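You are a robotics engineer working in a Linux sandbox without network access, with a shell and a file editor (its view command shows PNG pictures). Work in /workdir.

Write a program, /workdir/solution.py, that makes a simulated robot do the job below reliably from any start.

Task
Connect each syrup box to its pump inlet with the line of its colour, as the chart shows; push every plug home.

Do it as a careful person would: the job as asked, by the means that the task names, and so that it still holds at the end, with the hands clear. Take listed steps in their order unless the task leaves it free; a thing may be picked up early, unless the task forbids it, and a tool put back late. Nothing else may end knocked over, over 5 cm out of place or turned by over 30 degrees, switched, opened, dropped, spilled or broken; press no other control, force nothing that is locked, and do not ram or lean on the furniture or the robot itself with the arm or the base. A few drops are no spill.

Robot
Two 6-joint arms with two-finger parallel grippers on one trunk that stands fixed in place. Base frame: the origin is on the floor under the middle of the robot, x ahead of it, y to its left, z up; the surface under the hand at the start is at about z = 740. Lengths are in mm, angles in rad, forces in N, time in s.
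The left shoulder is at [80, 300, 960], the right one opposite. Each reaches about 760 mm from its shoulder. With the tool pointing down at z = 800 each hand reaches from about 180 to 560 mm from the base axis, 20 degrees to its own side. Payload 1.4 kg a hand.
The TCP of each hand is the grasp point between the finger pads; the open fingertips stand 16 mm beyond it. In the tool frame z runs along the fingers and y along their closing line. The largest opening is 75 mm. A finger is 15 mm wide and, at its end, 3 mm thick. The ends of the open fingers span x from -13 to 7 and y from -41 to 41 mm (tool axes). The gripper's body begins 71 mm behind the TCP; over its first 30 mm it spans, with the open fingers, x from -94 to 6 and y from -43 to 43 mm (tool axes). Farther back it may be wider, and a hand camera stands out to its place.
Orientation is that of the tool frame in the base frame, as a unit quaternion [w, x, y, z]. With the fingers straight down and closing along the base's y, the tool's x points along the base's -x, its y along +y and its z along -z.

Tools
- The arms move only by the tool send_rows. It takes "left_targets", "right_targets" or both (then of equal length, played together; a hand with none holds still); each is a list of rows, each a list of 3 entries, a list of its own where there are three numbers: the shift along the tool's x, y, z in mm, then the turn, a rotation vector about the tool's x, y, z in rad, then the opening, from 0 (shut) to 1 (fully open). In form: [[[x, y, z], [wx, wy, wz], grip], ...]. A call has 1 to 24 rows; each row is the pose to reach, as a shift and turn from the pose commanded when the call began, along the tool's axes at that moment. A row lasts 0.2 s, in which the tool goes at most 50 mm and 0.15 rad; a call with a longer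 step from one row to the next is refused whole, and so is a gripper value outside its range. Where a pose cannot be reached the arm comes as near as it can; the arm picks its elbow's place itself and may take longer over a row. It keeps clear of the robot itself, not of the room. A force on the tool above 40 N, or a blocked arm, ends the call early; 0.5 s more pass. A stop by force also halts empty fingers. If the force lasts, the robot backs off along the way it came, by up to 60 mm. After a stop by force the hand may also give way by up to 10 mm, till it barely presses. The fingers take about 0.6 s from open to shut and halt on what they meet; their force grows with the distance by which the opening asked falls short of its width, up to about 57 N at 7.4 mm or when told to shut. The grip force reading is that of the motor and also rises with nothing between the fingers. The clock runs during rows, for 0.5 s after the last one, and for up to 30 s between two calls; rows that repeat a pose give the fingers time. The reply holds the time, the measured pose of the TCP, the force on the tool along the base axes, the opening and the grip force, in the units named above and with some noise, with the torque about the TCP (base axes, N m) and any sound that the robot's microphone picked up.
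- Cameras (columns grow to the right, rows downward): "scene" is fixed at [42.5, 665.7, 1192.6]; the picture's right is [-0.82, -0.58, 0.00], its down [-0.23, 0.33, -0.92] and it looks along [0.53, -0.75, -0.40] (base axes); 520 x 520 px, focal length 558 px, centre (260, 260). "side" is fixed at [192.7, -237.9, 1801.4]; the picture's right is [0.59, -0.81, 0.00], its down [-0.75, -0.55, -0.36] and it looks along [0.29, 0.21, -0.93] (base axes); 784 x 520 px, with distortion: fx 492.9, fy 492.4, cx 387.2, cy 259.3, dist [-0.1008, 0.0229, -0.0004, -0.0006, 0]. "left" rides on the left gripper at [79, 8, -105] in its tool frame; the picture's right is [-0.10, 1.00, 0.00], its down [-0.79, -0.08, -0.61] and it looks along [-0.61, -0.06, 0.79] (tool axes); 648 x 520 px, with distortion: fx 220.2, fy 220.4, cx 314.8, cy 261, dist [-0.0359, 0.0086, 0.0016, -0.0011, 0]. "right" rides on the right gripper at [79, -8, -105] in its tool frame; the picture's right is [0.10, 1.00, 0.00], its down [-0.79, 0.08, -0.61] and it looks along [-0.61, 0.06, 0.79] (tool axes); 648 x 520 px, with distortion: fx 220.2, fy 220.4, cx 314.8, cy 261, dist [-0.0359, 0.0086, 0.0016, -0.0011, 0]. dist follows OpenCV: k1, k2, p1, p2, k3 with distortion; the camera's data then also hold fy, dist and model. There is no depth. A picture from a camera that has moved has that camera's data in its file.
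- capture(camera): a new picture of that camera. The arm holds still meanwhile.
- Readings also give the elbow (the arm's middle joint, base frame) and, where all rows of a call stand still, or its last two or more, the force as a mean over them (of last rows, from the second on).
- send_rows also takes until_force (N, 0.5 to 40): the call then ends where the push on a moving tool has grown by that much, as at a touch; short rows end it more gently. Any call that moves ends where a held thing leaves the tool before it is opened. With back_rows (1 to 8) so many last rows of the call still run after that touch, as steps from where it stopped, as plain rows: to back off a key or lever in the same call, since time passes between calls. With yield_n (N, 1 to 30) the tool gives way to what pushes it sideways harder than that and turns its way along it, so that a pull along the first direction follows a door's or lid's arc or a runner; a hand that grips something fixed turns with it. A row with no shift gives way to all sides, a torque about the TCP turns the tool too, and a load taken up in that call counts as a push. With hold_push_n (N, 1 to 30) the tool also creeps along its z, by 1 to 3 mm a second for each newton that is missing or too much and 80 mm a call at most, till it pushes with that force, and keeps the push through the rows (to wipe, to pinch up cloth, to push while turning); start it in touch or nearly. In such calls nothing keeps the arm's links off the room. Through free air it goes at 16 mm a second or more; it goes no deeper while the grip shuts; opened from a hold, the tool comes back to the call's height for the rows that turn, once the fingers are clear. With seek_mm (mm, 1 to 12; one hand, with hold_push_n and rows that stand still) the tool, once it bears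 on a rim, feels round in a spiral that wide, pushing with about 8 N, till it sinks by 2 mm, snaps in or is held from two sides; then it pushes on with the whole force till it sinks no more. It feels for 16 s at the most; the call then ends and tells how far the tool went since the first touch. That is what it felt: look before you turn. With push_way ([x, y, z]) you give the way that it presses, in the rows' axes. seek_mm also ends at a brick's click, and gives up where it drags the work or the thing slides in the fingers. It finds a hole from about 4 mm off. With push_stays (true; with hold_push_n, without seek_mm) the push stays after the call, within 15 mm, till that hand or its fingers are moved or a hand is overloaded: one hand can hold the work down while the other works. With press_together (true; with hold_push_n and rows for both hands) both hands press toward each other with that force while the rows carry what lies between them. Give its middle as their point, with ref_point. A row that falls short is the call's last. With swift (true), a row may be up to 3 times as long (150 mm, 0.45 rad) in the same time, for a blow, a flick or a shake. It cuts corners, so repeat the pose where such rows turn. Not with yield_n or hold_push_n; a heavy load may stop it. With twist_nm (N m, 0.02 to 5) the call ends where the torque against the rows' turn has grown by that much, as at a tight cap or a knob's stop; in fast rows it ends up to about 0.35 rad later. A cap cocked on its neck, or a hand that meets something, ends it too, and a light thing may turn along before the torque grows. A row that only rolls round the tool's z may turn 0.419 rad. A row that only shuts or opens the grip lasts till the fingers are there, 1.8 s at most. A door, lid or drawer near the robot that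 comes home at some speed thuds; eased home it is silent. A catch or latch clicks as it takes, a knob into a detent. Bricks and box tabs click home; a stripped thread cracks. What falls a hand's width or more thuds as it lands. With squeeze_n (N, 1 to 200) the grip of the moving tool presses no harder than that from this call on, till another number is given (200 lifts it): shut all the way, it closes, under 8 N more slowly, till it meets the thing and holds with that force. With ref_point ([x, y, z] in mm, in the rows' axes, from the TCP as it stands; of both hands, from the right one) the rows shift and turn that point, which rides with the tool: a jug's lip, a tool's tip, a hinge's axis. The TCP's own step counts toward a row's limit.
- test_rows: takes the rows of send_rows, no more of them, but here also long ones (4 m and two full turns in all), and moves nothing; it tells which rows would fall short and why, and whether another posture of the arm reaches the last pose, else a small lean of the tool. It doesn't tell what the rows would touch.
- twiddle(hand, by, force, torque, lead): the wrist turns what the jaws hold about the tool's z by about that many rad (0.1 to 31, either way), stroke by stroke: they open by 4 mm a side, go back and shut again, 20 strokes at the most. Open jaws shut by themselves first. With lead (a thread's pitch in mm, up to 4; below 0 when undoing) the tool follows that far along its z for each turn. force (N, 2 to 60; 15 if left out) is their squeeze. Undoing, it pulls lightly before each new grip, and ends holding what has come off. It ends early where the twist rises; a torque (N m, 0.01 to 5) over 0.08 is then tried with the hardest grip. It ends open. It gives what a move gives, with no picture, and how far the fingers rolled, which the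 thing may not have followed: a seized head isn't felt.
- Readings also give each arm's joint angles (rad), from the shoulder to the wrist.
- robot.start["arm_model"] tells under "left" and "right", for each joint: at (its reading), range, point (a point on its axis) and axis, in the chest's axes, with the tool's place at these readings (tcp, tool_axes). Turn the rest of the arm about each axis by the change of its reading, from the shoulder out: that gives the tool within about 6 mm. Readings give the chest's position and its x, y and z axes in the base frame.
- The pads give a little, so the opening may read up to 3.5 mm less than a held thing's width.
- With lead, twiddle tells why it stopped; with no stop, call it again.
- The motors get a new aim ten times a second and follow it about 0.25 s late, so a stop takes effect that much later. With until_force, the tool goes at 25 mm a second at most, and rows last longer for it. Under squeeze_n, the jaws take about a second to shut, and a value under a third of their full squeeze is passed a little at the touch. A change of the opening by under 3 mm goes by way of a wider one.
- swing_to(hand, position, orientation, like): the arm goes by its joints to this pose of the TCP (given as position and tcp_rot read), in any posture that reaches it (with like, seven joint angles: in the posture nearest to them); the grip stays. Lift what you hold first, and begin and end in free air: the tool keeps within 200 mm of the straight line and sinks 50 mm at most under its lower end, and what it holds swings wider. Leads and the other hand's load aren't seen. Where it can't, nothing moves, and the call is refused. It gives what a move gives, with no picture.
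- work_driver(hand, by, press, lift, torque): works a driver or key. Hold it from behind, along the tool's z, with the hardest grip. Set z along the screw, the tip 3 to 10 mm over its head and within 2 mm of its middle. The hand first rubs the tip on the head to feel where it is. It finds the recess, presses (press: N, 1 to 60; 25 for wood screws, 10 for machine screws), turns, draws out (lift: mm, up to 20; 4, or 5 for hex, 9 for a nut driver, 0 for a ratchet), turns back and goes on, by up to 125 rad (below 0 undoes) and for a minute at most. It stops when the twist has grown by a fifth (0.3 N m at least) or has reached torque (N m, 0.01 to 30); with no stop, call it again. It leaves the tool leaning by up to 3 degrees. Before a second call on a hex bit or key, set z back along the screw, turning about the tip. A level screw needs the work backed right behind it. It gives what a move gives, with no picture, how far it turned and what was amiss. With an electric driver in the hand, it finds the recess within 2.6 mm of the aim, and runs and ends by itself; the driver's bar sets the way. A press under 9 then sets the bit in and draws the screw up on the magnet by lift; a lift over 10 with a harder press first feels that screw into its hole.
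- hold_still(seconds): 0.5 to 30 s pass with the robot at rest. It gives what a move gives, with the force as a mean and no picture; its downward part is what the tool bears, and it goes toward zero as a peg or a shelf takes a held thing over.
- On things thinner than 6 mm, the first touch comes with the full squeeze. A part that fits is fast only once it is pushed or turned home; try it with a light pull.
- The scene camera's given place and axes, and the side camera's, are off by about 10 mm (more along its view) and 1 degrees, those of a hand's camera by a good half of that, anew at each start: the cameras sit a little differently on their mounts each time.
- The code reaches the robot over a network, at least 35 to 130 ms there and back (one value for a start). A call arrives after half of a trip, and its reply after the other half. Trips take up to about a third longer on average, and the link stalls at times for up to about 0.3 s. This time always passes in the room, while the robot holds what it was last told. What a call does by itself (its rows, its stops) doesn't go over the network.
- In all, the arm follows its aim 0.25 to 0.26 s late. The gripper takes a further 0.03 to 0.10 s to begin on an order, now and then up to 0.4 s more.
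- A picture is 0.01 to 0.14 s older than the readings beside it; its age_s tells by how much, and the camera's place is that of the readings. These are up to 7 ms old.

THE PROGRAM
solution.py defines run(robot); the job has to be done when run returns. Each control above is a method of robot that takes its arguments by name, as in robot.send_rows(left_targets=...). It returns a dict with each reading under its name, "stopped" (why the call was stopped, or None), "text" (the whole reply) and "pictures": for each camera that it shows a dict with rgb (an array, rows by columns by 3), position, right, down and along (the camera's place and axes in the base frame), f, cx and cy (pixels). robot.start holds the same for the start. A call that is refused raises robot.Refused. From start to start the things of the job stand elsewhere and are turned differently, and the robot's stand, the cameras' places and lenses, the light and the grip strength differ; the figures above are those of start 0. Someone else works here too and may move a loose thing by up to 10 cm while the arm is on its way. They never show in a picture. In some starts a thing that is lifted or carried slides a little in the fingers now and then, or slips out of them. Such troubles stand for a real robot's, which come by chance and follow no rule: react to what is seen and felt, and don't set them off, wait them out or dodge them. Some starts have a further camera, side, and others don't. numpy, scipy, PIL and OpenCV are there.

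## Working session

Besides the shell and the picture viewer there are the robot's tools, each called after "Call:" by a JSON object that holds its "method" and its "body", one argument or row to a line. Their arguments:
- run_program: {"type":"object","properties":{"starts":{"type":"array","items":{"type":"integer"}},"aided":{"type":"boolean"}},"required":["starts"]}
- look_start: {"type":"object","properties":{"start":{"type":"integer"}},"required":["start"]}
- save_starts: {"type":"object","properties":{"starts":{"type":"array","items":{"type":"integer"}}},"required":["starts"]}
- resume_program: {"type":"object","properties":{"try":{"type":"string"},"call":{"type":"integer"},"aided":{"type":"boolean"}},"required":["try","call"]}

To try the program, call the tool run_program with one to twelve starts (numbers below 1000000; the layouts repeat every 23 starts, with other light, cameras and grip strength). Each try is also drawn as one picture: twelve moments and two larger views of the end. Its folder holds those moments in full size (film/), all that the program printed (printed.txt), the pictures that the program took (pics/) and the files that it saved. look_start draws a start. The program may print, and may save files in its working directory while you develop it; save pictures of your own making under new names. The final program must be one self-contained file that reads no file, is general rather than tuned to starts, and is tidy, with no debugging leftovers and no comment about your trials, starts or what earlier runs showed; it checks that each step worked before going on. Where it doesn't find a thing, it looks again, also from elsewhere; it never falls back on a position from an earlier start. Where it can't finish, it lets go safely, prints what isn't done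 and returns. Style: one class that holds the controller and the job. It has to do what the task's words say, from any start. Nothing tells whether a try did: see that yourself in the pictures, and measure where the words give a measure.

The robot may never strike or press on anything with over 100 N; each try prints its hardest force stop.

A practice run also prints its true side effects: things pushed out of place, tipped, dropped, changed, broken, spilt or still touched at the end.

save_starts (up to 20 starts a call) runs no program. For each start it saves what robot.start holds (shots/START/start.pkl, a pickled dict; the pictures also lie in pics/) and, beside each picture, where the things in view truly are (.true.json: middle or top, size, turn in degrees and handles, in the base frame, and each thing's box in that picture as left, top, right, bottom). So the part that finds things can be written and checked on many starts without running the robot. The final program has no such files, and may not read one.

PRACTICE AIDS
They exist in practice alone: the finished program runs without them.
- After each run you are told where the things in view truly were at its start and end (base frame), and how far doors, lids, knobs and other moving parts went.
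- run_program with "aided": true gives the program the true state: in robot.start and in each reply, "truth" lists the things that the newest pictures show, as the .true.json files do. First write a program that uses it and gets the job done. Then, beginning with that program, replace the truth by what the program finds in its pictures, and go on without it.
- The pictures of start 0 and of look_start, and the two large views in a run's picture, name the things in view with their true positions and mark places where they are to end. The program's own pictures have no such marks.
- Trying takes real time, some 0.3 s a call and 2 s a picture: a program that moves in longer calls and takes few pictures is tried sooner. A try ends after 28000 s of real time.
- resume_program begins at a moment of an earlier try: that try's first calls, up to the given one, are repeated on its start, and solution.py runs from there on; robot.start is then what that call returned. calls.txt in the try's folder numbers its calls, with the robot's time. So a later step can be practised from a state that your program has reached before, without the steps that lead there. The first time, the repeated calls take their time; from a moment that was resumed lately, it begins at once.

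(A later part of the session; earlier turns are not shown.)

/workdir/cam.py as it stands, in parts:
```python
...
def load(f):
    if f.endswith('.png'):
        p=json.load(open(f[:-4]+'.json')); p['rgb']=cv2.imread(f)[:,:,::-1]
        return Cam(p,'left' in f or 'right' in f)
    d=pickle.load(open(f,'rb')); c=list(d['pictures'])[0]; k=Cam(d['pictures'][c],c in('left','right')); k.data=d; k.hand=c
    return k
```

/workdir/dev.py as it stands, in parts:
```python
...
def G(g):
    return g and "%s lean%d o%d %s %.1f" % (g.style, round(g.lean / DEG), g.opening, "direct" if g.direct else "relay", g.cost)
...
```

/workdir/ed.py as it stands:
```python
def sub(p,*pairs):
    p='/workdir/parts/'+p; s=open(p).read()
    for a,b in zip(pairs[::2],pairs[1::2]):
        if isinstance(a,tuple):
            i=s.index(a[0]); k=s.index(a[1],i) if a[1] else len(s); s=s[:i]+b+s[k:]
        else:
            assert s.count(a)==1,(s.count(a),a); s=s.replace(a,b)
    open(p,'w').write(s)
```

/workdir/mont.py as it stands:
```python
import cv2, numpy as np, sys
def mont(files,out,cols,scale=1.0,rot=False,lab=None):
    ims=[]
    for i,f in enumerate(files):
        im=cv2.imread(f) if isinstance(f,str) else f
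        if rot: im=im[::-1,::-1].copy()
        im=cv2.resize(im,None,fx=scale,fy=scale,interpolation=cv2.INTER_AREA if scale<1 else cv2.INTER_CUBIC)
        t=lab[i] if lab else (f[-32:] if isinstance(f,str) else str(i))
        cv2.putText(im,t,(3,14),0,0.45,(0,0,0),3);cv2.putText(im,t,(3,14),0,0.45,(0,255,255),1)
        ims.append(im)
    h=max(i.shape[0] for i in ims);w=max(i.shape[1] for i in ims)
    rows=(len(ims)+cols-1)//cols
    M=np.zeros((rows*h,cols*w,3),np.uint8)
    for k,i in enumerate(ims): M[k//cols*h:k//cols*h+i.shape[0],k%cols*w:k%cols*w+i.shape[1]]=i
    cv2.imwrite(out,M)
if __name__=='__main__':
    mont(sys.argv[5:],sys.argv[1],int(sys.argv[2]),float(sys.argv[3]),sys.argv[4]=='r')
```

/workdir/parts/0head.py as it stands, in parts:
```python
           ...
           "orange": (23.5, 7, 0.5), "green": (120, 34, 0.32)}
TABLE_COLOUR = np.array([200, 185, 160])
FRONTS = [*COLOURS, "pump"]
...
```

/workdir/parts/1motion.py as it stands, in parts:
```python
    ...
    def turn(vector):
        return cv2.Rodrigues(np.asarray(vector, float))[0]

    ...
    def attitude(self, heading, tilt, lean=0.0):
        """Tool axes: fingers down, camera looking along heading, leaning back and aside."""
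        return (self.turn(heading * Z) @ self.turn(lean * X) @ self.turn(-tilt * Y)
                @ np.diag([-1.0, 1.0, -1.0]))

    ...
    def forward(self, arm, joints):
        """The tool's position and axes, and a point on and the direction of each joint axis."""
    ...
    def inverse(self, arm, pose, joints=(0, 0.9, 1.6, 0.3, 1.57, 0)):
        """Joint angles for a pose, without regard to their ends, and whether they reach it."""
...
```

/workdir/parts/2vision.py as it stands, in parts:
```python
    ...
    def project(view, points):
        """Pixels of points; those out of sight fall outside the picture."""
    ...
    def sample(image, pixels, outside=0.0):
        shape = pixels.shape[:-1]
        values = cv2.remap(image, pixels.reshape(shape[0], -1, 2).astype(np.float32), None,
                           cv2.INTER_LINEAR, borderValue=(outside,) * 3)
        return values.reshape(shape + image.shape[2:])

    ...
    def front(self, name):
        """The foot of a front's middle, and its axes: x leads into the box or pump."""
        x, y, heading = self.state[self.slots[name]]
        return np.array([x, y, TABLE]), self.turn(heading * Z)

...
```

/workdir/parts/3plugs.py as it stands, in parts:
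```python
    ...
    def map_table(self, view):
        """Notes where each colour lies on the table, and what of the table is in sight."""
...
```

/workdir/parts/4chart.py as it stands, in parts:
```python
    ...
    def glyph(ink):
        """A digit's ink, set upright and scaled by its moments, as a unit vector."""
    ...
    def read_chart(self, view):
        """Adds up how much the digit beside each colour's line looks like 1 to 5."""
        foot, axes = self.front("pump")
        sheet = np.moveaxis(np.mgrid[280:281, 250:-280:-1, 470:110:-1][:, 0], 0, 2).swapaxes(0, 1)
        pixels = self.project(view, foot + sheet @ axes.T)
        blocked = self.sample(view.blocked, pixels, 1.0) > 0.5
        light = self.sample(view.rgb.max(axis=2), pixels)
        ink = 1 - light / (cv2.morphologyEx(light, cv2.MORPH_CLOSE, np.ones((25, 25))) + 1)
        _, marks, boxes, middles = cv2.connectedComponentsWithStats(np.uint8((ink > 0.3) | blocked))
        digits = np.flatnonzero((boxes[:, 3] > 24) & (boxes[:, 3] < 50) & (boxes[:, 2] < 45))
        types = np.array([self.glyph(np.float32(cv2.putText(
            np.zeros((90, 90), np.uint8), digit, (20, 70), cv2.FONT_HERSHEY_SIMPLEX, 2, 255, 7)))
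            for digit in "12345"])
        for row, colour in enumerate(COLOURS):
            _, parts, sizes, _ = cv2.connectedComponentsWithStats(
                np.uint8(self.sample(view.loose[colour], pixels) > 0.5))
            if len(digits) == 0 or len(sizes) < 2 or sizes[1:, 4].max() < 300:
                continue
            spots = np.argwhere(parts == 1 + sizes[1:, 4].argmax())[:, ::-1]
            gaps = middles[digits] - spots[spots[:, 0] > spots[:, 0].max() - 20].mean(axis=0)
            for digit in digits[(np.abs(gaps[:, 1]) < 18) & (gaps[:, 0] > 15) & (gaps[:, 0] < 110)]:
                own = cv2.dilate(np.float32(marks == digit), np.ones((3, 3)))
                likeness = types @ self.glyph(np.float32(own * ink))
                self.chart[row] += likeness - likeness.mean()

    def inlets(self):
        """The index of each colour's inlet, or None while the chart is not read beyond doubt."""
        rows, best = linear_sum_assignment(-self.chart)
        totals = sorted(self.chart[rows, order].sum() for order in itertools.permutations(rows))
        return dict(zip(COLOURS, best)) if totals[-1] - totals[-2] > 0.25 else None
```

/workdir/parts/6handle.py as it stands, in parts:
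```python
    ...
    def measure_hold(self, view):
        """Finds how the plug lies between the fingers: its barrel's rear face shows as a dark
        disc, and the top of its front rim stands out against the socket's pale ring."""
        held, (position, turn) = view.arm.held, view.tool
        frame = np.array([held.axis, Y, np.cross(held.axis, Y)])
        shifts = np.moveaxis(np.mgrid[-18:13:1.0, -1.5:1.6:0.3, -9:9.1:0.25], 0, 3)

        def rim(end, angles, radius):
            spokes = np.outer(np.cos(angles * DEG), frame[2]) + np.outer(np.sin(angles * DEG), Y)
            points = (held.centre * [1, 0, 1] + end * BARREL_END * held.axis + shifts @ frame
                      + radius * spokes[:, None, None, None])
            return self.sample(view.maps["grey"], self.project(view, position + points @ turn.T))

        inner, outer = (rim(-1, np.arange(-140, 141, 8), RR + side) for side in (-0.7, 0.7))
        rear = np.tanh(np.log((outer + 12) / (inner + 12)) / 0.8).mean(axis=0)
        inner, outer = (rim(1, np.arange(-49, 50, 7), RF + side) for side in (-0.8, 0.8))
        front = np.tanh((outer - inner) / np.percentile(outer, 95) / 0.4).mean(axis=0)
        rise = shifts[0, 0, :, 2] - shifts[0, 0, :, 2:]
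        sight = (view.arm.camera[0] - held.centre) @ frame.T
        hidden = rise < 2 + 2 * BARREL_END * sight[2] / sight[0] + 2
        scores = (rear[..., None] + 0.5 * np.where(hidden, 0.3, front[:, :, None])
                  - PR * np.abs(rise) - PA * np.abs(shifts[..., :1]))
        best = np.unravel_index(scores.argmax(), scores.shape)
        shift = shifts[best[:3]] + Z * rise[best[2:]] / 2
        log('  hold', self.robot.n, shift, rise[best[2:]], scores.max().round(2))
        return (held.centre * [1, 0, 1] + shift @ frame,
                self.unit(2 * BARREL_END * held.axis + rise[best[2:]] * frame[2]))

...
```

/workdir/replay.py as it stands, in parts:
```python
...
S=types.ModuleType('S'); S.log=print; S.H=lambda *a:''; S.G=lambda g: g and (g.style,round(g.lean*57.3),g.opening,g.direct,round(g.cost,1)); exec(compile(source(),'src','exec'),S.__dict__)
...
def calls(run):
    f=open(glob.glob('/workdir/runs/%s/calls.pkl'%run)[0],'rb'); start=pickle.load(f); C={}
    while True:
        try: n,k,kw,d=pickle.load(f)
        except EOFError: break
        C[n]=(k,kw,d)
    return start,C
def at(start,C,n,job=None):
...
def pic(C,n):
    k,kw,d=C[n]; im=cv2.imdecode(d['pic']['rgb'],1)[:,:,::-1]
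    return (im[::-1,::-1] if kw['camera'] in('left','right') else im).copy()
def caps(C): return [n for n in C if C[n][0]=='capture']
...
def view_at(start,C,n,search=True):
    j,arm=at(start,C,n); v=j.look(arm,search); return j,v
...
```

View /workdir/tmp/a.jpg

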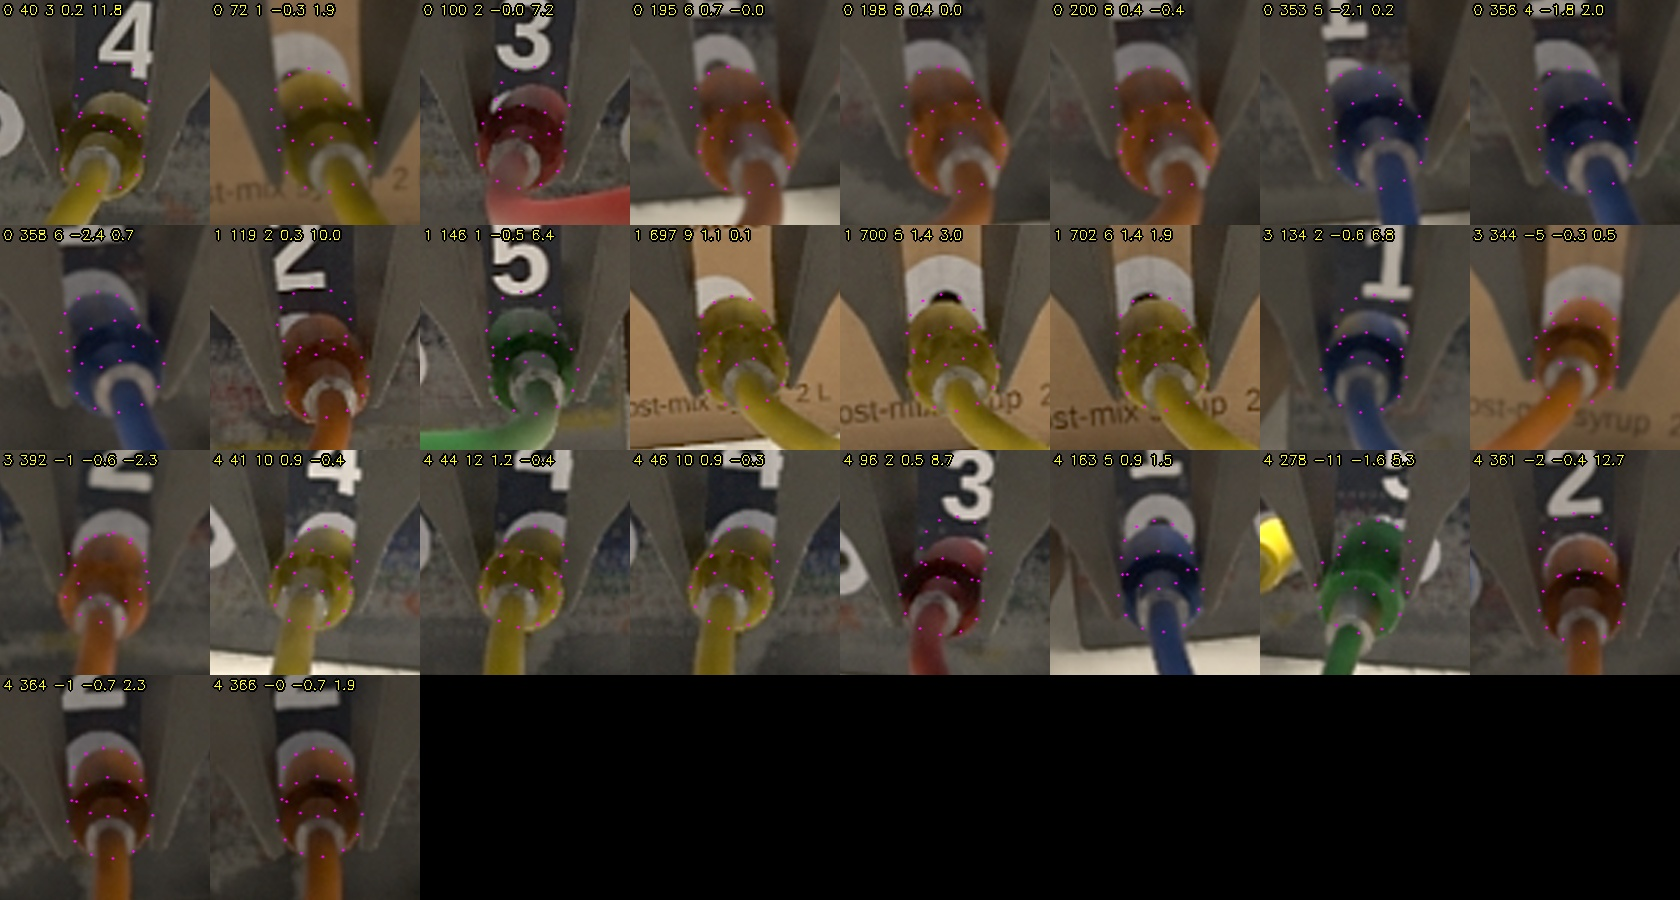

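```bash
cd /workdir && cat > t_v.py <<'E'
from replay import *
ims=[];lab=[]
for run in ['013_start0','013_start1','013_start4']:
    start,C=calls(run); cs=caps(C)[:16]
    for n in cs:
        h=C[n][1]['camera']
        if C[n-1][2][h+'_position'][2]>1050: ims.append(pic(C,n)); lab.append('%s %d'%(run,n))
mont(ims,'tmp/a.jpg',2,0.9,lab=lab)
E
python3 t_v.py
```

```text
(no output)
```

View /workdir/tmp/a.jpg

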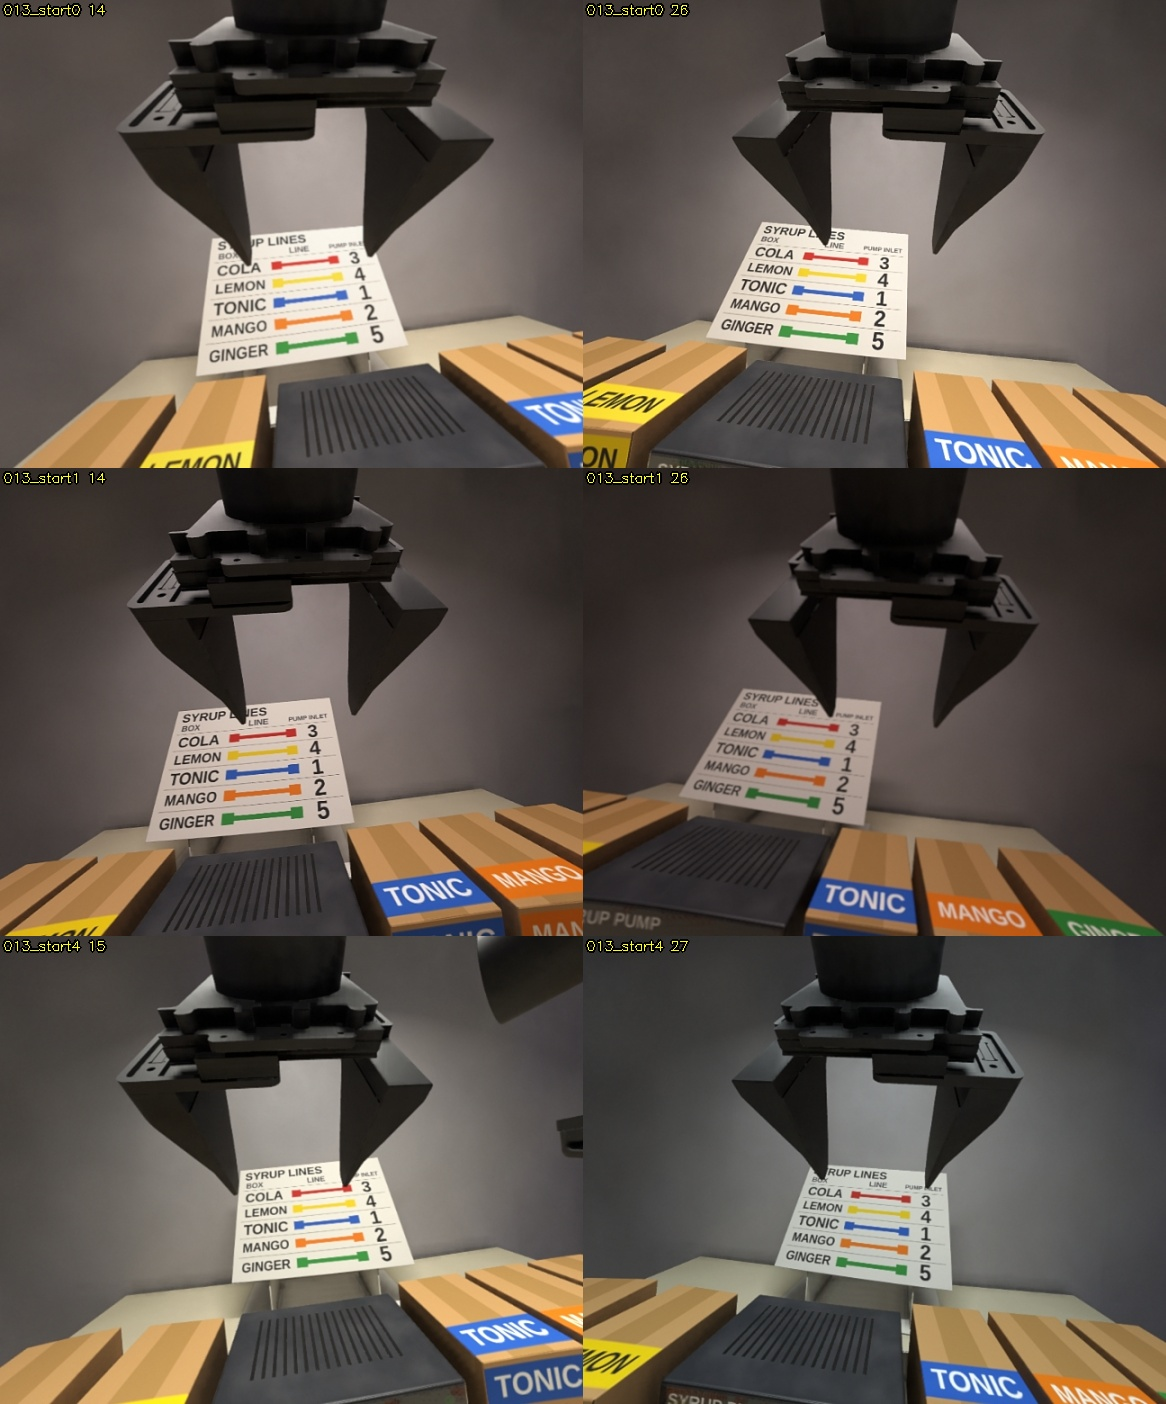

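```bash
cd /workdir && sed -i 's/RR + side/8.6 + side/; s/RF + side/8.8 + side/; s/PR \* np/0.01 * np/; s/PA \* np/0.005 * np/' parts/6handle.py && cat > t_v.py <<'E'
from replay import *
ims=[];lab=[]
for run in ['013_start0','013_start1','013_start3','013_start4']:
    start,C=calls(run); cs=caps(C)[:16]
    for n in cs:
        h=C[n][1]['camera']
        if C[n-1][2][h+'_position'][2]>1050:
            j,v=view_at(start,C,n); j.map_table(v)
            foot,axes=j.front('pump')
            up,aside=np.mgrid[260:-70:-1,120:-240:-1]
            sheet=np.stack([202+0.47*up,aside,135+0.88*up],-1)
            ims.append(j.sample(v.rgb,j.project(v,foot+sheet@axes.T))[:,:,::-1].clip(0,255).astype('u1')); lab.append('%s %d %s'%(run,n,len(v.seen)))
mont(ims,'tmp/a.jpg',4,1.0,lab=lab)
E
python3 t_v.py
```

```text
(no output)
```

View /workdir/tmp/a.jpg

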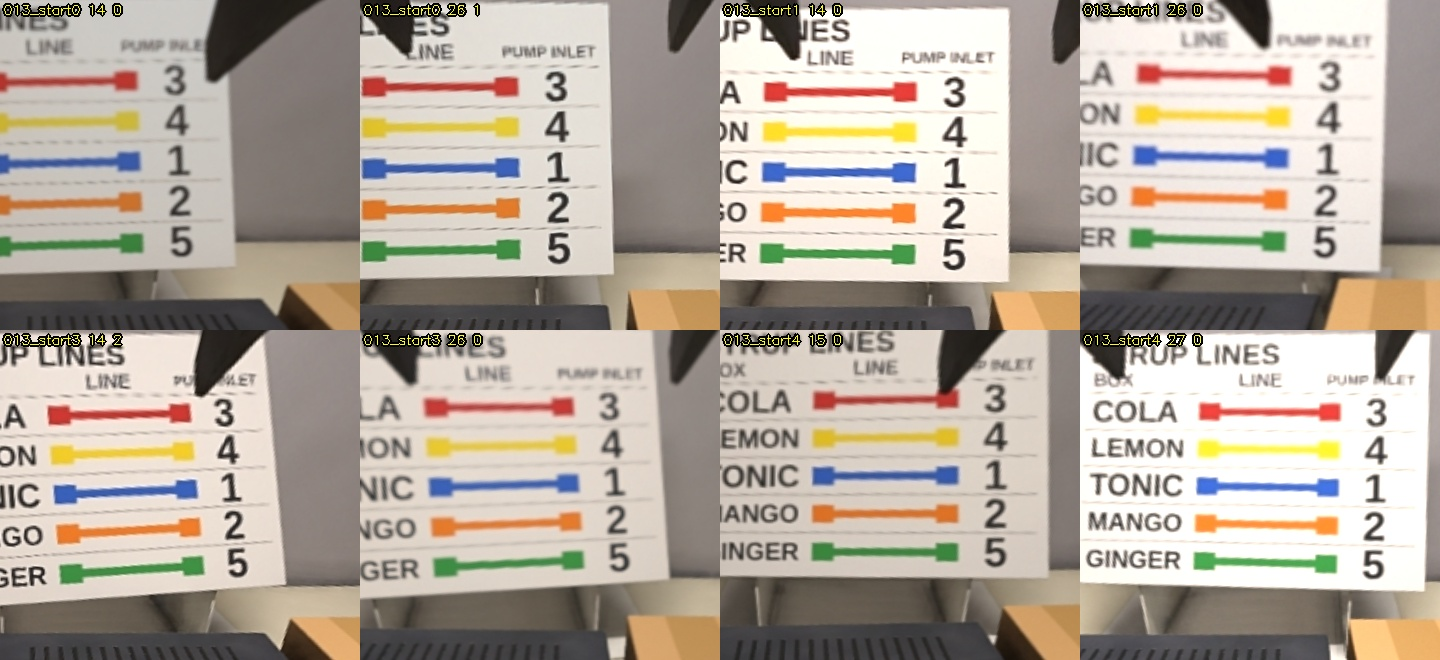

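```bash
cd /workdir && cat > /tmp/p.py <<'E'
from ed import sub
sub('0head.py','TABLE_COLOUR =','''# The digits 1 to 5 as pen strokes: x and y of each point in turn.
DIGITS = [(2, 5, 9, 0, 9, 24, 1, 24, 16, 24),
          (1, 6, 4, 1, 8, 0, 13, 1, 15, 6, 12, 11, 4, 18, 1, 24, 16, 24),
          (1, 5, 4, 1, 10, 0, 14, 3, 14, 8, 7, 12, 14, 14, 15, 19, 12, 23, 5, 24, 1, 19),
          (12, 24, 12, 0, 0, 17, 17, 17),
          (15, 0, 3, 0, 2, 11, 8, 9, 14, 11, 15, 17, 13, 23, 5, 24, 1, 19)]
TABLE_COLOUR =''')
sub('4chart.py',('        foot, axes = self.front("pump")','        for row, colour'),'''        foot, axes = self.front("pump")
        up, aside = np.mgrid[320:-90:-1, 250:-320:-1]
        sheet = np.stack([202 + 0.47 * up, aside, 135 + 0.88 * up], -1)  # it leans back
        pixels = self.project(view, foot + sheet @ axes.T)
        blocked = self.sample(view.blocked, pixels, 1.0) > 0.5
        light = self.sample(view.rgb.max(axis=2), pixels)
        ink = 1 - light / (cv2.morphologyEx(light, cv2.MORPH_CLOSE, np.ones((25, 25))) + 1)
        bold = cv2.morphologyEx(np.uint8((ink > 0.3) | blocked), cv2.MORPH_OPEN, np.ones((3, 3)))
        _, marks, boxes, middles = cv2.connectedComponentsWithStats(bold)
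        digits = np.flatnonzero((boxes[:, 3] > 21) & (boxes[:, 3] < 42) & (boxes[:, 2] < 36))
        types = np.array([self.glyph(cv2.polylines(
            np.zeros((90, 90), np.float32), [20 + 2 * np.int32(stroke).reshape(-1, 2)], False, 1, 8))
            for stroke in DIGITS])
''')
E
python3 /tmp/p.py 2>&1 || PYTHONPATH=. python3 /tmp/p.py
cat > t_chart.py <<'E'
from replay import *
for run in ['012_start0','012_start1','012_start3','013_start0','013_start1','013_start3','013_start4']+['011_start%d'%s for s in (2,6,7,9,15)]:
    start,C=calls(run); o=[]; tot=0
    for n in caps(C)[2:15]:
        j,v=view_at(start,C,n); j.map_table(v); j.chart=np.zeros((5,5))
        if 'pump' not in j.found: continue
        j.read_chart(v); h=C[n][1]['camera']
        ded=C[n-1][2].get(h+'_position',[0,0,0])[2]>1050
        if ded: tot=tot+j.chart; last=j.chart
        o.append(''.join(str(r.argmax()+1) if r.any() else '-' for r in j.chart)+('*' if j.inlets() else ' ')+('D' if ded else ' '))
    print(run,*o,np.diff(np.sort(tot),axis=1)[:,-1] if np.ndim(tot) else '')
print(last)
E
python3 t_chart.py
```

```text
012_start0 ----5   ----5   3----   -----   34125*D -----   34125*  -----   ---25   -----   34125*D -----   -----   [0.55 0.98 0.57 0.54 0.62]
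012_start1 34125*  -----   --125   -----   34125*D -----   -4---   ---2-   3412-*  -----   34125*D -----   -----   [0.55 0.96 0.59 0.56 0.64]
012_start3 -----   ----5   3----   -----   34125*D -----   ---2-   -----   -----   ---2-   34125*D -----   -----   [0.5  0.95 0.63 0.54 0.62]
013_start0 ----5   ----5   34---   -----   34125*D -----   34125*  -----   ---25   -----   34125*D -----   -----   [0.56 1.01 0.59 0.53 0.63]
013_start1 34125*  -----   --125   -----   34125*D -----   -4---   ---2-   3412-*  -----   34125*D -----   -----   [0.55 0.9  0.58 0.54 0.64]
013_start3 -----   ----5   34---   -----   34125*D -----   ---2-   -----   -----   ---2-   34125*D -----   -----   [0.54 0.9  0.59 0.55 0.6 ]
013_start4 -----   ---25   -----   -----   34125*D -----   34125*  -----   -----   -----   34125*D -----   -----   [0.59 0.96 0.58 0.54 0.64]
011_start2 --125   -----   34125*  -----   -----   --1-5   -----   ---25   -----   -----   
011_start6 34125*  -----   34125*  -----   -----   --125   -----   -4125*  -----   -----   
011_start7 -----   -----   34125*  -----   -----   34125*  -----   --125   -----   -----   
011_start9 -----   ----5   -----   -----   -----   ---2-   -----   -----   ---2-   -----   
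011_start15 -4125*  -----   --125   -----   -----   -4---   -----   34125*  -----   -----   
[[-0.08  0.03  0.33 -0.3   0.03]
 [-0.08 -0.12 -0.12  0.44 -0.12]
 [ 0.4   0.12 -0.01 -0.26 -0.25]
 [ 0.04  0.39  0.12 -0.34 -0.21]
 [-0.28 -0.13  0.14 -0.19  0.46]]
```

```bash
cd /workdir && grep -E "present|gap|peck|   F|STOPPED" runs/013_start4/log.txt | sed -E 's/ +/ /g; s/\[ /[/g; s/ \[[-0-9., ]+\] (False|True)$/ \1/; s/ False$//' | cut -c1-170 | awk '/present/{printf "\n%s\n",$0; next} /peck/{printf "\n%s",$0; next} {printf "%s",$0}' | cut -c1-420 | head -48; cat runs/014_start0/log.txt | cut -c1-200 | head -50; cat t_d.py
```

```text
 present 41 True [494.85 11.74 0. ] held [-6.68 -0. 17.7 ] 41.6 true-est [-3.04 0.13 -1. ] yaw 121.0/0.3 tilt 91/90.3
 gap 11 44 True [-8.77 0.64 1.72] gap 5 46 True [-3.97 0.68 0.69]
 peck 47 [0. 0.6] [1.28 0.56 1.39] F 3.0 [3.91 -2.1 1.81] F 6.5 [4.93 -2.39 2.39]
 peck 51 [0. 2.6] [0.57 -0.74 -0.18] F 3.0 [3.9 -0.03 2.69] F 6.5 [5.03 -0.66 3.57]
 peck 55 [0. -1.2] [2.47 1.6 0.97] F 3.0 [4.01 1.12 1.88] F 6.5 [5.13 0.48 2.3 ]
 peck 59 [1.7 0.9] [1.42 2.47 1.71] F 3.0 [3.63 1.74 3.18] F 6.5 [4.95 1.25 3.7 ] F 10.0 [6.02 0.79 4.24]
 peck 64 [-1.7 0.9] [1.89 -1.01 2.43] F 3.0 [3.9 -1.23 3.5 ] F 6.5 [5.03 -1.61 3.98]
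 peck 68 [0. 4.4] [0.98 0.29 3.49] F 3.0 [3.71 0.87 6.17] F 6.5 [5.15 0.43 7.08] F 10.0 [6.24 0.03 7.26]
 peck 73 [0. -2.9] [1.15 0.16 -2.39] F 3.0 [4.72 -0.59 -0.5 ] F 6.5 [6.33 -0.51 0.01] F 10.0 [12.3 -0.17 0.39] F 10.0 [15.67 -0.52 0.33] F 13.5 [18.36 -0.89 0.48] F 17.0 [23.76 -1.16 1.58] True
 present 96 True [494.95 12.9 -0. ] held [-8.67 -0. 17.45] 41.5 true-est [-2.61 -0.14 0.56] yaw 99.0/0.2 tilt 91/90.1
 gap 11 99 True [-10.85 -1.39 1.25] gap 5 101 True [-5.22 0.44 -0.05]
 peck 102 [0. 0.6] [1.64 0.7 0.74] F 3.0 [3.15 0.73 1.61] F 6.5 [4.26 -0.05 2.44]
 peck 106 [0. 2.6] [0.93 1.06 2.23] F 3.0 [2.93 0.72 3.4 ] F 6.5 [4.26 0.04 3.93] F 10.0 [5.26 -0.68 4.42]
 peck 111 [0. -1.2] [0.55 1.43 -1.65] F 3.0 [4.36 0.11 -0.15] F 6.5 [8.88 -0.52 -0.07] F 6.5 [12.66 -0.36 -0.04] F 6.5 [14.12 -0.21 -0.28] F 10.0 [15.92 -0.71 0.19] F 13.5 [18.31 -1.22 0.76] F 17.0 [22.93 -1.7 1.63] True
 present 134 True [495.02 -184.06 0.01] held [-7.3 -0. 15.78] 40.7 true-est [1.91 -1.38 0.03] yaw -102.0/0.0 tilt 90/90.3
 gap 11 137 True [-11.75 2.36 0.41] gap 5 139 True [-3.94 0.05 1.42]
 peck 140 [0. 0.6] [0.1 0.36 -0.01] F 3.0 [1.01 -0.09 0.87] F 6.5 [3.03 -0.42 1.46] F 10.0 [7.56 -0.33 2.52] F 10.0 [9.84 -0.52 2.19] F 13.5 [11.86 -0.74 3.19]#146 STOPPED stopped in row 2 (right hand): the arm was blocked; the commanded pose is now the measured one F 17.0 [13.28 -0. 0.72] True
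 present 163 True [494.17 14. 0. ] held [-9.15 -0. 18.61] 40.4 true-est [-0.45 -2.03 -1.83] yaw -91.0/0.2 tilt 90/91.2
 gap 11 166 True [-14.43 -3.04 0.05] gap 5 168 True [-5.25 -0.23 -0.56]
 peck 169 [0. 0.6] [1.87 0.2 0.69] F 3.0 [2.98 0.93 1.46] F 6.5 [5.02 1.53 1.19] F 10.0 [11.83 2.11 2.03] F 10.0 [14.73 2.34 1.7 ] F 13.5 [16.7 3.1 2.28]#175 STOPPED stopped in row 2 (left hand): the arm was blocked; the commanded pose is now the measured one F 17.0 [18. 0.33 0.07] True
 present 192 True [495.99 -308.34 0.01] held [-9.01 -0. 17.35] 40.9 true-est [-0.56 -2.29 -0.73] yaw -89.0/-0.0 tilt 90/91.1
 gap 11 195 True [-10.25 -3.8 1.55] gap 5 197 True [-4.91 0.11 0.98]
 peck 198 [0. 0.6] [0.49 -0.29 -0.13] F 3.0 [1.68 -0.39 0.55] F 6.5 [4.22 -0.58 1.26] F 10.0 [7.76 -0.18 2.19] F 10.0 [10.87 -0.18 2.16]#203 STOPPED stopped in row 2 (right hand): the arm was blocked; the commanded pose is now the measured one F 13.5 [10.35 -0.54 -0.02] gap 11 210 True [-10.81 0.88 7.83] gap 5 212 True [-5.36 0.57 2.42]
 peck 213 [0. 2.6] [-0.84 0.21 1.55] F 3.0 [0.08 0.31 2.37] F 6.5 [1.09 -0.01 2.95]
 peck 217 [0. -1.2] [-0.02 0.83 -1.72] F 3.0 [0.68 0.76 -0.64] F 6.5 [2.02 0.82 0.09] F 10.0 [7.49 0.57 2.19] F 10.0 [11.02 0.45 2.3 ] F 10.0 [12.26 0.34 2.16] F 13.5 [14.37 0.17 2.64]#224 STOPPED stopped in row 2 (right hand): the arm was blocked; the commanded pose is now the measured one F 17.0 [15.38 -0.32 0.28] True
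 present 241 True [496.54 -432.88 0.01] held [-7.89 -0. 16.77] 41.6 true-est [-1.89 -1.92 -0.33] yaw 92.0/0.4 tilt 90/91.0
 gap 11 244 True [-12.65 -2.03 0.36] gap 5 246 True [-4.86 -1.02 1.67]
 peck 247 [0. 0.6] [0.8 0.11 -0.15] F 3.0 [1.54 0.61 0.67] F 6.5 [2.74 0.99 1.06]
 peck 251 [0. 2.6] [-0.27 -0.01 1.17] F 3.0 [0.35 0.53 1.7 ] F 6.5 [1.36 0.91 2.48]
 peck 255 [0. -1.2] [2.12 0.23 -0.94] F 3.0 [3.44 0.66 -0.23] F 6.5 [5.69 0.73 0.59] F 10.0 [10.64 1.02 1.63] F 10.0 [12.21 1.27 1.35] F 13.5 [14.44 1.08 1.72]#261 STOPPED stopped in row 2 (right hand): the arm was blocked; the commanded pose is now the measured one F 17.0 [16.19 -0.07 -0.3 ] True
 present 278 True [494.83 14.23 0. ] held [-1.73 0. 21.93] 40.3 true-est [-0.76 -2.15 1.87] yaw 88.0/0.6 tilt 101/90.2
 gap 11 281 True [-9.77 1.94 3.34] gap 5 283 True [-5.76 0.53 0.71]
 peck 284 [0. 0.6] [1.15 0.1 -1.09] F 3.0 [2.35 -0.06 -0.4 ] F 6.5 [3.58 0.55 0.61]
 peck 288 [0. 2.6] [0.65 0.13 1.51] F 3.0 [1.88 -0.49 2.13] F 6.5 [2.91 -0.66 2.81]
 peck 292 [0. -1.2] [1.17 -0.09 -2.46] F 3.0 [3.08 1.06 -0.8 ] F 6.5 [5.7 1.33 -1.29] F 10.0 [7.83 1.04 -0.12] F 13.5 [9.86 0.82 0.28] F 17.0 [12.69 -0.11 1.27]#298 STOPPED stopped in row 2 (right hand): the arm was blocked; the commanded pose is now the measured one F 20.5 [10.06 1.86 -1.15] gap 11 305 True [-11.79 2.37 0.5 ] gap 5 307 True [-5.93 0.01 0.19]
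 peck 308 [1.7 0.9] [1.18 1.86 1.2 ] F 3.0 [2.3 1.66 1.79] F 6.5 [6.84 1.15 3.66] F 6.5 [8.04 0.71 3.35] F 10.0 [12.66 0.59 4.33] F 10.0 [12.98 0.46 4.39] F 13.5 [14.48 0.06 4.68] F 17.0 [16.33 -0.07 5.68]#316 STOPPED stopped in row 2 (right hand): the arm was blocked; the commanded pose is now the measured one F 20.5 [12.78 1.62 3.03] gap 11 323 True [-10.66 2.69 2.65] gap 5 325 True [-5.05 -0.25 1.3 ]
 peck 326 [-1.7 0.9] [0.24 -1.18 0.49] F 3.0 [1.03 -1.23 0.98] F 6.5 [2.16 -1.4 1.5 ]
 peck 330 [0. 4.4] [2.57 1.19 4.36] F 3.0 [4.69 0.84 5.07] F 6.5 [7.41 0.56 5.93] F 10.0 [12.56 0.22 6.53] F 10.0 [14.28 0.2 6.37] F 13.5 [15.96 -0.32 6.92] F 17.0 [20.91 -0.18 7.92] True
 present 361 True [496.62 14.25 -0. ] held [-8.59 0. 16.55] 39.9 true-est [4.82 -2.36 -0.71] yaw -59.0/-1.2 tilt 94/89.3
 gap 11 364 True [-10.17 -0.47 1.69] gap 5 366 True [-5.07 0.09 0.99]
 peck 367 [0. 0.6] [-1.42 1.89 -1.45] F 3.0 [-0.9 2.23 -0.89] F 6.5 [0.94 2.91 -0.31] F 10.0 [6.32 3.43 0.75] F 10.0 [6.74 3.8 0.43]
 peck 373 [0. 2.6] [2.49 1.28 -0.8 ] F 3.0 [3.47 2.17 -0.23] F 6.5 [4.86 2.96 0.26] F 10.0 [6.68 3.8 0.75] F 13.5 [8.23 4.54 1.43] F 17.0 [10.57 5.04 2.21]#379 STOPPED stopped in row 2 (left hand): the arm was blocked; the commanded pose is now the measured one F 20.5 [7.17 1.47 -0.41] gap 11 386 True [-10.68 -3.25 0.02] gap 5 388 True [-5.58 -0.94 0.73]
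 peck 389 [0. -1.2] [-5.02 0.65 -6.6 ] F 3.0 [-4.5 0.94 -5.63] F 6.5 [-3.48 1.62 -5.42]
 peck 393 [1.7 0.9] [-5.2 3.2 -4.61] F 3.0 [-4.54 3.23 -4.01] F 6.5 [-3.52 4.23 -3.52]
 peck 397 [-1.7 0.9] [-5.19 -0.88 -4.23] F 3.0 [-4.37 -0.49 -3.65] F 6.5 [-3.56 0.33 -3.06]
 peck 401 [0. 4.4] [-1.76 1.2 1.31] F 3.0 [-0.87 1.9 1.78] F 6.5 [1.09 2.77 2.44] F 10.0 [6.72 3.17 3.27] F 10.0 [8.33 3.47 3.17] F 13.5 [9.92 4.48 3.44]#407 STOPPED stopped in row 2 (left hand): the arm was blocked; the commanded pose is now the measured one F 17.0 [10.46 0.69 1.59] True
 present 449 True [465.95 344.52 0.15] held [-9.01 0. 17.73] 40.3 true-est [0.82 -2.93 0.49] yaw 99.0/8.7 tilt 88/91.8
4 {} True [ 2.91 -0.52  1.12] [-4.5, -0.5, 0.0] [-0.01  0.01 -0.03 -0.06  0.02 -0.01] 0.9
#49 STOPPED stopped in row 6 (right hand): the arm was blocked; the commanded pose is now the measured one
20 {} False [12.05  0.93  1.07] [-1.8, 0.2, 1.7] [-0.  0. -0.  0. -0.  0.] 3.3
rest [11.94  1.03  0.98]
10 {} True [14.65 -1.03  2.13] [-13.5, -1.4, -0.2] [-0.03  0.01 -0.07 -0.14  0.05 -0.01] 1.2
12 {} True [15.38 -1.36  2.49] [-14.7, -2.0, 1.7] [-0.04  0.01 -0.08 -0.2   0.06 -0.01] 0.8
13 {} True [15.84 -1.77  2.5 ] [-17.6, -1.6, 1.0] [-0.04  0.01 -0.08 -0.23  0.07 -0.01] 0.7
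14 {} True [16.23 -1.88  2.79] [-17.2, -1.7, 1.6] [-0.04  0.01 -0.08 -0.24  0.07 -0.01] 0.8
#56   ~ heard: snap
15 {} True [19.56 -1.88  3.13] [-14.9, -1.3, -0.3] [-0.04 -0.   -0.08 -0.26  0.08 -0.01] 0.8
16 {} True [20.64 -1.92  3.32] [-19.0, -2.2, 1.2] [-0.05  0.   -0.09 -0.28  0.09 -0.01] 0.8
17 {} True [21.04 -2.11  3.41] [-22.7, -1.6, 1.8] [-0.05  0.   -0.1  -0.3   0.09 -0.01] 0.7
18 {} True [21.44 -2.4   3.41] [-22.9, -2.2, 4.2] [-0.05  0.   -0.11 -0.32  0.1  -0.01] 0.8
rest [16.85  0.09  0.73]
10 {'until_force': 40} True [18.88 -1.18  1.82] [-13.4, -0.7, -0.3] [-0.03  0.01 -0.05 -0.18  0.05 -0.01] 3.2
14 {'until_force': 40} True [20.31 -1.74  2.81] [-16.5, -1.6, 1.9] [-0.04  0.   -0.08 -0.25  0.08 -0.01] 1.9
17 {'until_force': 40} True [21.02 -2.27  3.39] [-21.0, -0.7, 0.0] [-0.05  0.   -0.1  -0.3   0.09 -0.01] 1.5
#64 STOPPED stopped in row 1 (right hand): the arm was blocked; the commanded pose is now the measured one
20 {'until_force': 40} False [17.1   0.02  0.72] [-0.8, -0.9, 0.7] [-0. -0.  0. -0.  0.  0.] 2.8
rest [16.8   0.92  0.53]
10 {'swift': True} True [19.46 -1.54  2.02] [-11.2, 0.5, -0.4] [-0.03  0.   -0.05 -0.18  0.05 -0.01] 1.2
14 {'swift': True} True [20.67 -1.9   2.79] [-15.7, -1.4, 0.2] [-0.04  0.   -0.07 -0.26  0.08 -0.01] 1.0
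17 {'swift': True} True [21.7  -2.27  3.29] [-20.0, -1.2, 1.3] [-0.05  0.   -0.09 -0.31  0.09 -0.01] 0.7
20 {'swift': True} True [22.41 -2.78  3.98] [-22.9, -1.8, 1.9] [-0.06 -0.   -0.11 -0.36  0.11 -0.01] 0.8
rest [17.7  -0.15  0.75]
10 {'yield_n': 30} True [19.74 -1.54  1.99] [-11.9, -0.2, 0.0] [-0.03  0.01 -0.05 -0.19  0.05 -0.01] 1.1
14 {'yield_n': 30} True [20.77 -1.95  2.6 ] [-15.2, -1.8, 1.0] [-0.04  0.   -0.07 -0.26  0.07 -0.01] 1.0
17 {'yield_n': 30} True [21.58 -2.43  3.31] [-20.0, -1.5, 2.0] [-0.05 -0.   -0.09 -0.31  0.09 -0.01] 0.8
20 {'yield_n': 30} True [22.41 -2.8   3.58] [-23.2, -2.2, 1.4] [-0.06 -0.   -0.11 -0.36  0.11 -0.01] 0.8
rest [17.69 -0.11  0.72]
from replay import *
import re
from sm import nums
S.log=lambda *a: None
L=[];O=[]
for run in sorted(glob.glob('runs/'+sys.argv[1])):
    start,C=calls(run[5:]); txt=open(run+'/log.txt').read()
    for blk in txt.split('HANDLE ')[1:]:
        t=blk.split()
        pk=[nums(x) for x in re.findall(r'peck (.*)',blk)]
        L+=[[p[3],p[4]-p[1],p[5]-p[2],i==0] for i,p in enumerate(pk)]
        m=re.search(r'DONE (\d+)',blk)
        if not m: continue
        n=int(re.findall(r'gap \d+ (\d+)',blk)[-1]); j,arm=at(start,C,n); port=[p for p in j.ports if p.colour==t[2] and p.front==t[3]][0]
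        j.loosen(port.front,.5,.005); j.look(arm); e=int(m[1])
        while C[e][0]=='capture' or C[e][2][arm.name+'_opening']>19: e-=1
        j.note(C[e][2]); o=j.tip_offset(arm,port); O.append(o)
        print(run[9:],t[0],t[2][:3],t[3][:4],arm.name[0],o.round(1),' pecks',*['(%.1f %.1f)'%(p[4],p[5]) for p in pk[-7:]])
L=np.array(L); O=np.array(O); print(np.median(O,0),O.std(0))
for f in (1,0): print(np.median(L[L[:,3]==f],0),np.percentile(L[L[:,3]==f],[16,84],axis=0).ravel())
```

```bash
cd /workdir && ls shots/0 shots/0/pics; python3 - <<'E'
import json,glob
for s in range(20):
    T={}
    for f in glob.glob('shots/%d/pics/*.true.json'%s):
        d=json.load(open(f)); d=d if isinstance(d,list) else d.get('things',d)
        for t in d: T[(t['name'],tuple(t.get('centre') or t.get('top')))]=t
    if s==0: print([t for t in T.values() if 'plug' in t['name']][0], sorted(set(k[0] for k in T)))
    bx=[k[1] for k in T if 'box' in k[0]]
    fr=max(b[0] for b in bx)-75
    P=[k[1] for k in T if 'pump' in k[0]]
    yp=P[0][1] if P else None
    if yp is None: yp=sorted(b[1] for b in bx)[-1]-325
    print(s,round(fr),round(yp),' | '.join(c[0]+' '+' '.join('%d,%d,%d'%(fr-k[1][0],k[1][1]-yp,T[k].get('yaw',0)) for k in sorted(T,key=lambda k:-k[1][1]) if k[0].startswith(c+' plug')) for c in ['yellow','orange','red','green','blue']))
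E
python3 - <<'E'
import pickle,collections
R=pickle.load(open('/workdir/runs/013_start0/reach.pkl','rb')); print(len(R)); 
print(collections.Counter(__import__('re').sub(r'[-\d.]+','#',r[4])[:230] for r in R).most_common(8))
print(sorted(set(r[0] for r in R)),sorted(set(r[1] for r in R)),sorted(set(r[2] for r in R)),sorted(set(r[3] for r in R)))
E
```

```text
shots/0:
pics
start.pkl

shots/0/pics:
000_left.json
000_left.png
000_left.true.json
000_right.json
000_right.png
000_right.true.json
000_scene.json
000_scene.png
000_scene.true.json
000_side.json
000_side.png
000_side.true.json
{'name': 'red plug', 'centre': [417.0, 124.0, 749.0], 'size': [18.0, 18.0, 58.0], 'yaw': 179.0, 'tilt': 90, 'foot_top_z': [739.0, 759.0], 'box': [210, 220, 242, 232]} ['blue line', 'blue plug', 'cola syrup box', 'green line', 'green plug', 'orange line', 'orange plug', 'red line', 'red plug', 'yellow line', 'yellow plug']
0 525 -35 y 45,170,-13 53,-416,-180 | o 28,278,2 62,-322,-26 | r 108,159,179 110,-445,0 | g 80,310,-1 13,-284,-174 | b 197,266,8 195,-338,3
1 542 -620 y 50,1038,1 44,434,-180 | o 125,1155,3 96,551,-178 | r 122,944,165 159,350,-17 | g 144,1049,170 14,476,18 | b 218,1060,9 204,456,4
2 530 18 y 33,248,1 22,-356,-180 | o 83,350,-1 95,-254,171 | r 113,157,-163 135,-438,-1 | g 158,186,1 89,-409,7 | b 194,219,7 195,-385,2
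131
[('every row is in reach', 102), ("left hand would fall short: row # (row #: the arm would meet the robot's body; short by # mm and # rad; no clear posture reaches the last pose from here; it does with the tool turned by [#, #, #] rad about the base axes)", 22), ("left hand would fall short: row # (row #: the arm would meet the robot's body; short by # mm and # rad; no clear posture reaches the last pose from here)", 5), ("left hand would fall short: row # (row #: the arm would meet the robot's body; short by # mm and # rad; another posture of the arm reaches the last pose)", 1), ('left hand would fall short: row # (row #: the arm would meet the other arm; short by # mm and # rad; no clear posture reaches the last pose from here; it does with the tool turned by [#, #, #] rad about the base axes)', 1)]
[270, 310, 350] [-170, -80, 10, 100, 200, 300] [-90, -45, 0, 45] [760, 830]Traceback (most recent call last):
  File "<stdin>", line 9, in <module>
ValueError: max() iterable argument is empty
```

```bash
cd /workdir && python3 - <<'E'
import pickle,collections,re
R=pickle.load(open('/workdir/runs/013_start0/reach.pkl','rb'))
from replay import *
start,C=calls('013_start0'); j,arm=at(start,C,caps(C)[14]); arm=j.arms['left']
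print(open('e10.py').read()[:900])
for x,y,hd,z,t in R:
    pose=(np.array([x,y,z],float),j.attitude(hd*S.DEG,S.TILT)); q=j.inverse(arm,pose)[0]; P,Rr,piv,ax=j.forward(arm,q)
    w=P+Rr@S.WRIST; cam=P+Rr@arm.camera[0]
    bad='body' in t
    if bad or np.hypot(*piv[3][:2])<230: print(int(bad),x,y,hd,z,'wrist',w.round(),'j4',piv[3].round(),'cam',cam.round(),re.findall(r'short by (\d+)',t))
E
```

```text
def run(robot):
    global ROUNDS
    ROUNDS=16
    r=Rec(robot); j=r.job=SyrupLines(r)
    try:
        j.survey(); log((j.state[26:].reshape(6,3)*[1,1,57.3]).round().tolist()); j.work()
    except Exception: log(traceback.format_exc())
    log('END',j.reading['clock'],[(p.colour,p.front) for p in j.ports if not p.done])
    if abs(robot.start['left_position'][1]-302.3)<.2:
        arm=j.arms['left']; out=[]; o,A=j.forward(arm,arm.aim)[:2]
        for x,y,hd,z in itertools.product((270,310,350),(-170,-80,10,100,200,300),(-90,-45,0,45),(760,830)):
            P,R=np.array([x,y,z*1.]),j.attitude(hd*DEG,TILT)
            if j.joints_for(arm,(P,R)) is None: continue
            t=robot.test_rows(left_targets=[[((P-o)@A).tolist(),j.turn_of(A.T@R).tolist(),.4]]); out.append((x,y,hd,z,t['text']))
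        pickle.dump(out,open('reach.pkl','wb'))

0 270 -170 -45 760 wrist [ 218. -118.  915.] j4 [202. -76. 974.] cam [184. -74. 790.] []
0 270 -170 -45 830 wrist [ 218. -118.  985.] j4 [ 202.  -76. 1044.] cam [184. -74. 860.] []
1 270 -170 0 760 wrist [ 197. -170.  915.] j4 [ 192. -154.  988.] cam [ 141. -163.  790.] ['191']
1 270 -170 0 830 wrist [ 197. -170.  985.] j4 [ 192. -154. 1058.] cam [ 141. -163.  860.] ['42']
0 270 -80 -45 760 wrist [218. -28. 915.] j4 [198.  13. 974.] cam [184.  16. 790.] []
0 270 -80 -45 830 wrist [218. -28. 985.] j4 [ 198.   13. 1044.] cam [184.  16. 860.] []
1 270 -80 0 760 wrist [197. -80. 915.] j4 [190. -61. 987.] cam [141. -73. 790.] ['160']
1 270 -80 0 830 wrist [197. -80. 985.] j4 [ 190.  -61. 1057.] cam [141. -73. 860.] ['34']
0 270 10 -45 760 wrist [218.  62. 915.] j4 [192. 101. 973.] cam [184. 106. 790.] []
0 270 10 -45 830 wrist [218.  62. 985.] j4 [ 192.  101. 1043.] cam [184. 106. 860.] []
1 270 10 0 760 wrist [197.  10. 915.] j4 [186.  33. 985.] cam [141.  17. 790.] ['132']
1 270 10 0 830 wrist [197.  10. 985.] j4 [ 186.   33. 1055.] cam [141.  17. 860.] ['28']
1 270 100 0 760 wrist [197. 100. 915.] j4 [179. 126. 983.] cam [141. 107. 790.] ['105']
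1 270 100 0 830 wrist [197. 100. 985.] j4 [ 179.  126. 1053.] cam [141. 107. 860.] ['19']
1 270 100 45 760 wrist [218.  48. 915.] j4 [225.  37. 988.] cam [174.  14. 790.] ['94']
1 270 100 45 830 wrist [218.  48. 985.] j4 [ 225.   37. 1058.] cam [174.  14. 860.] ['8']
1 270 200 0 760 wrist [197. 200. 915.] j4 [163. 224. 977.] cam [141. 207. 790.] ['81']
1 270 200 0 830 wrist [197. 200. 985.] j4 [ 163.  224. 1047.] cam [141. 207. 860.] ['11']
1 270 200 45 760 wrist [218. 148. 915.] j4 [217. 149. 990.] cam [174. 114. 790.] ['74']
1 270 200 45 830 wrist [218. 148. 985.] j4 [ 217.  149. 1060.] cam [174. 114. 860.] ['6']
1 270 300 -45 760 wrist [218. 352. 915.] j4 [193. 344. 985.] cam [184. 396. 790.] ['16']
1 270 300 0 830 wrist [197. 300. 985.] j4 [ 149.  300. 1042.] cam [141. 307. 860.] ['9']
1 270 300 45 760 wrist [218. 248. 915.] j4 [193. 256. 985.] cam [174. 214. 790.] ['63']
1 270 300 45 830 wrist [218. 248. 985.] j4 [ 193.  256. 1055.] cam [174. 214. 860.] ['4']
1 310 -170 0 830 wrist [ 237. -170.  985.] j4 [ 229. -150. 1057.] cam [ 181. -163.  860.] ['6']
1 310 -80 0 760 wrist [237. -80. 915.] j4 [226. -58. 985.] cam [181. -73. 790.] ['29']
1 310 -80 0 830 wrist [237. -80. 985.] j4 [ 226.  -58. 1055.] cam [181. -73. 860.] ['18']
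1 310 10 0 760 wrist [237.  10. 915.] j4 [221.  35. 983.] cam [181.  17. 790.] ['24']
1 310 10 0 830 wrist [237.  10. 985.] j4 [ 221.   35. 1053.] cam [181.  17. 860.] ['11']
1 310 100 0 830 wrist [237. 100. 985.] j4 [ 213.  127. 1050.] cam [181. 107. 860.] ['8']
1 310 200 0 760 wrist [237. 200. 915.] j4 [199. 221. 975.] cam [181. 207. 790.] ['21']
1 310 200 0 830 wrist [237. 200. 985.] j4 [ 199.  221. 1045.] cam [181. 207. 860.] ['5']
1 310 300 0 760 wrist [237. 300. 915.] j4 [189. 300. 972.] cam [181. 307. 790.] ['28']
1 310 300 0 830 wrist [237. 300. 985.] j4 [ 189.  300. 1042.] cam [181. 307. 860.] ['4']
```

```bash
cd /workdir && cat > t_v.py <<'E'
import pickle,cv2,numpy as np
from mont import mont
ims=[]
for s in range(20):
    st=pickle.load(open('shots/%d/start.pkl'%s,'rb'))
    x,y=np.mgrid[600:200:-2,650:-650:-2]; G=np.stack([x,y,0*x+745],-1).astype(float); out=np.zeros(G.shape,np.uint8)
    for h,sg in (('left',1),('right',-1)):
        p=st['pictures'][h]; L=(G-p['position'])@np.c_[p['right'],p['down'],p['along']]; u=L[...,:2]/L[...,2:]; r=(u**2).sum(-1,keepdims=True); k=p['dist']; u=u*(1+k[0]*r+k[1]*r*r)*p['f']+[p['cx'],p['cy']]
        im=cv2.remap(np.asarray(p['rgb'])[:,:,::-1].copy(),u.astype('f4'),None,1); m=sg*y>=0; out[m]=im[m]
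    ims.append(out)
mont(ims,'tmp/a.jpg',3,0.9,lab=[str(i) for i in range(20)])
E
python3 t_v.py
```

```text
(no output)
```

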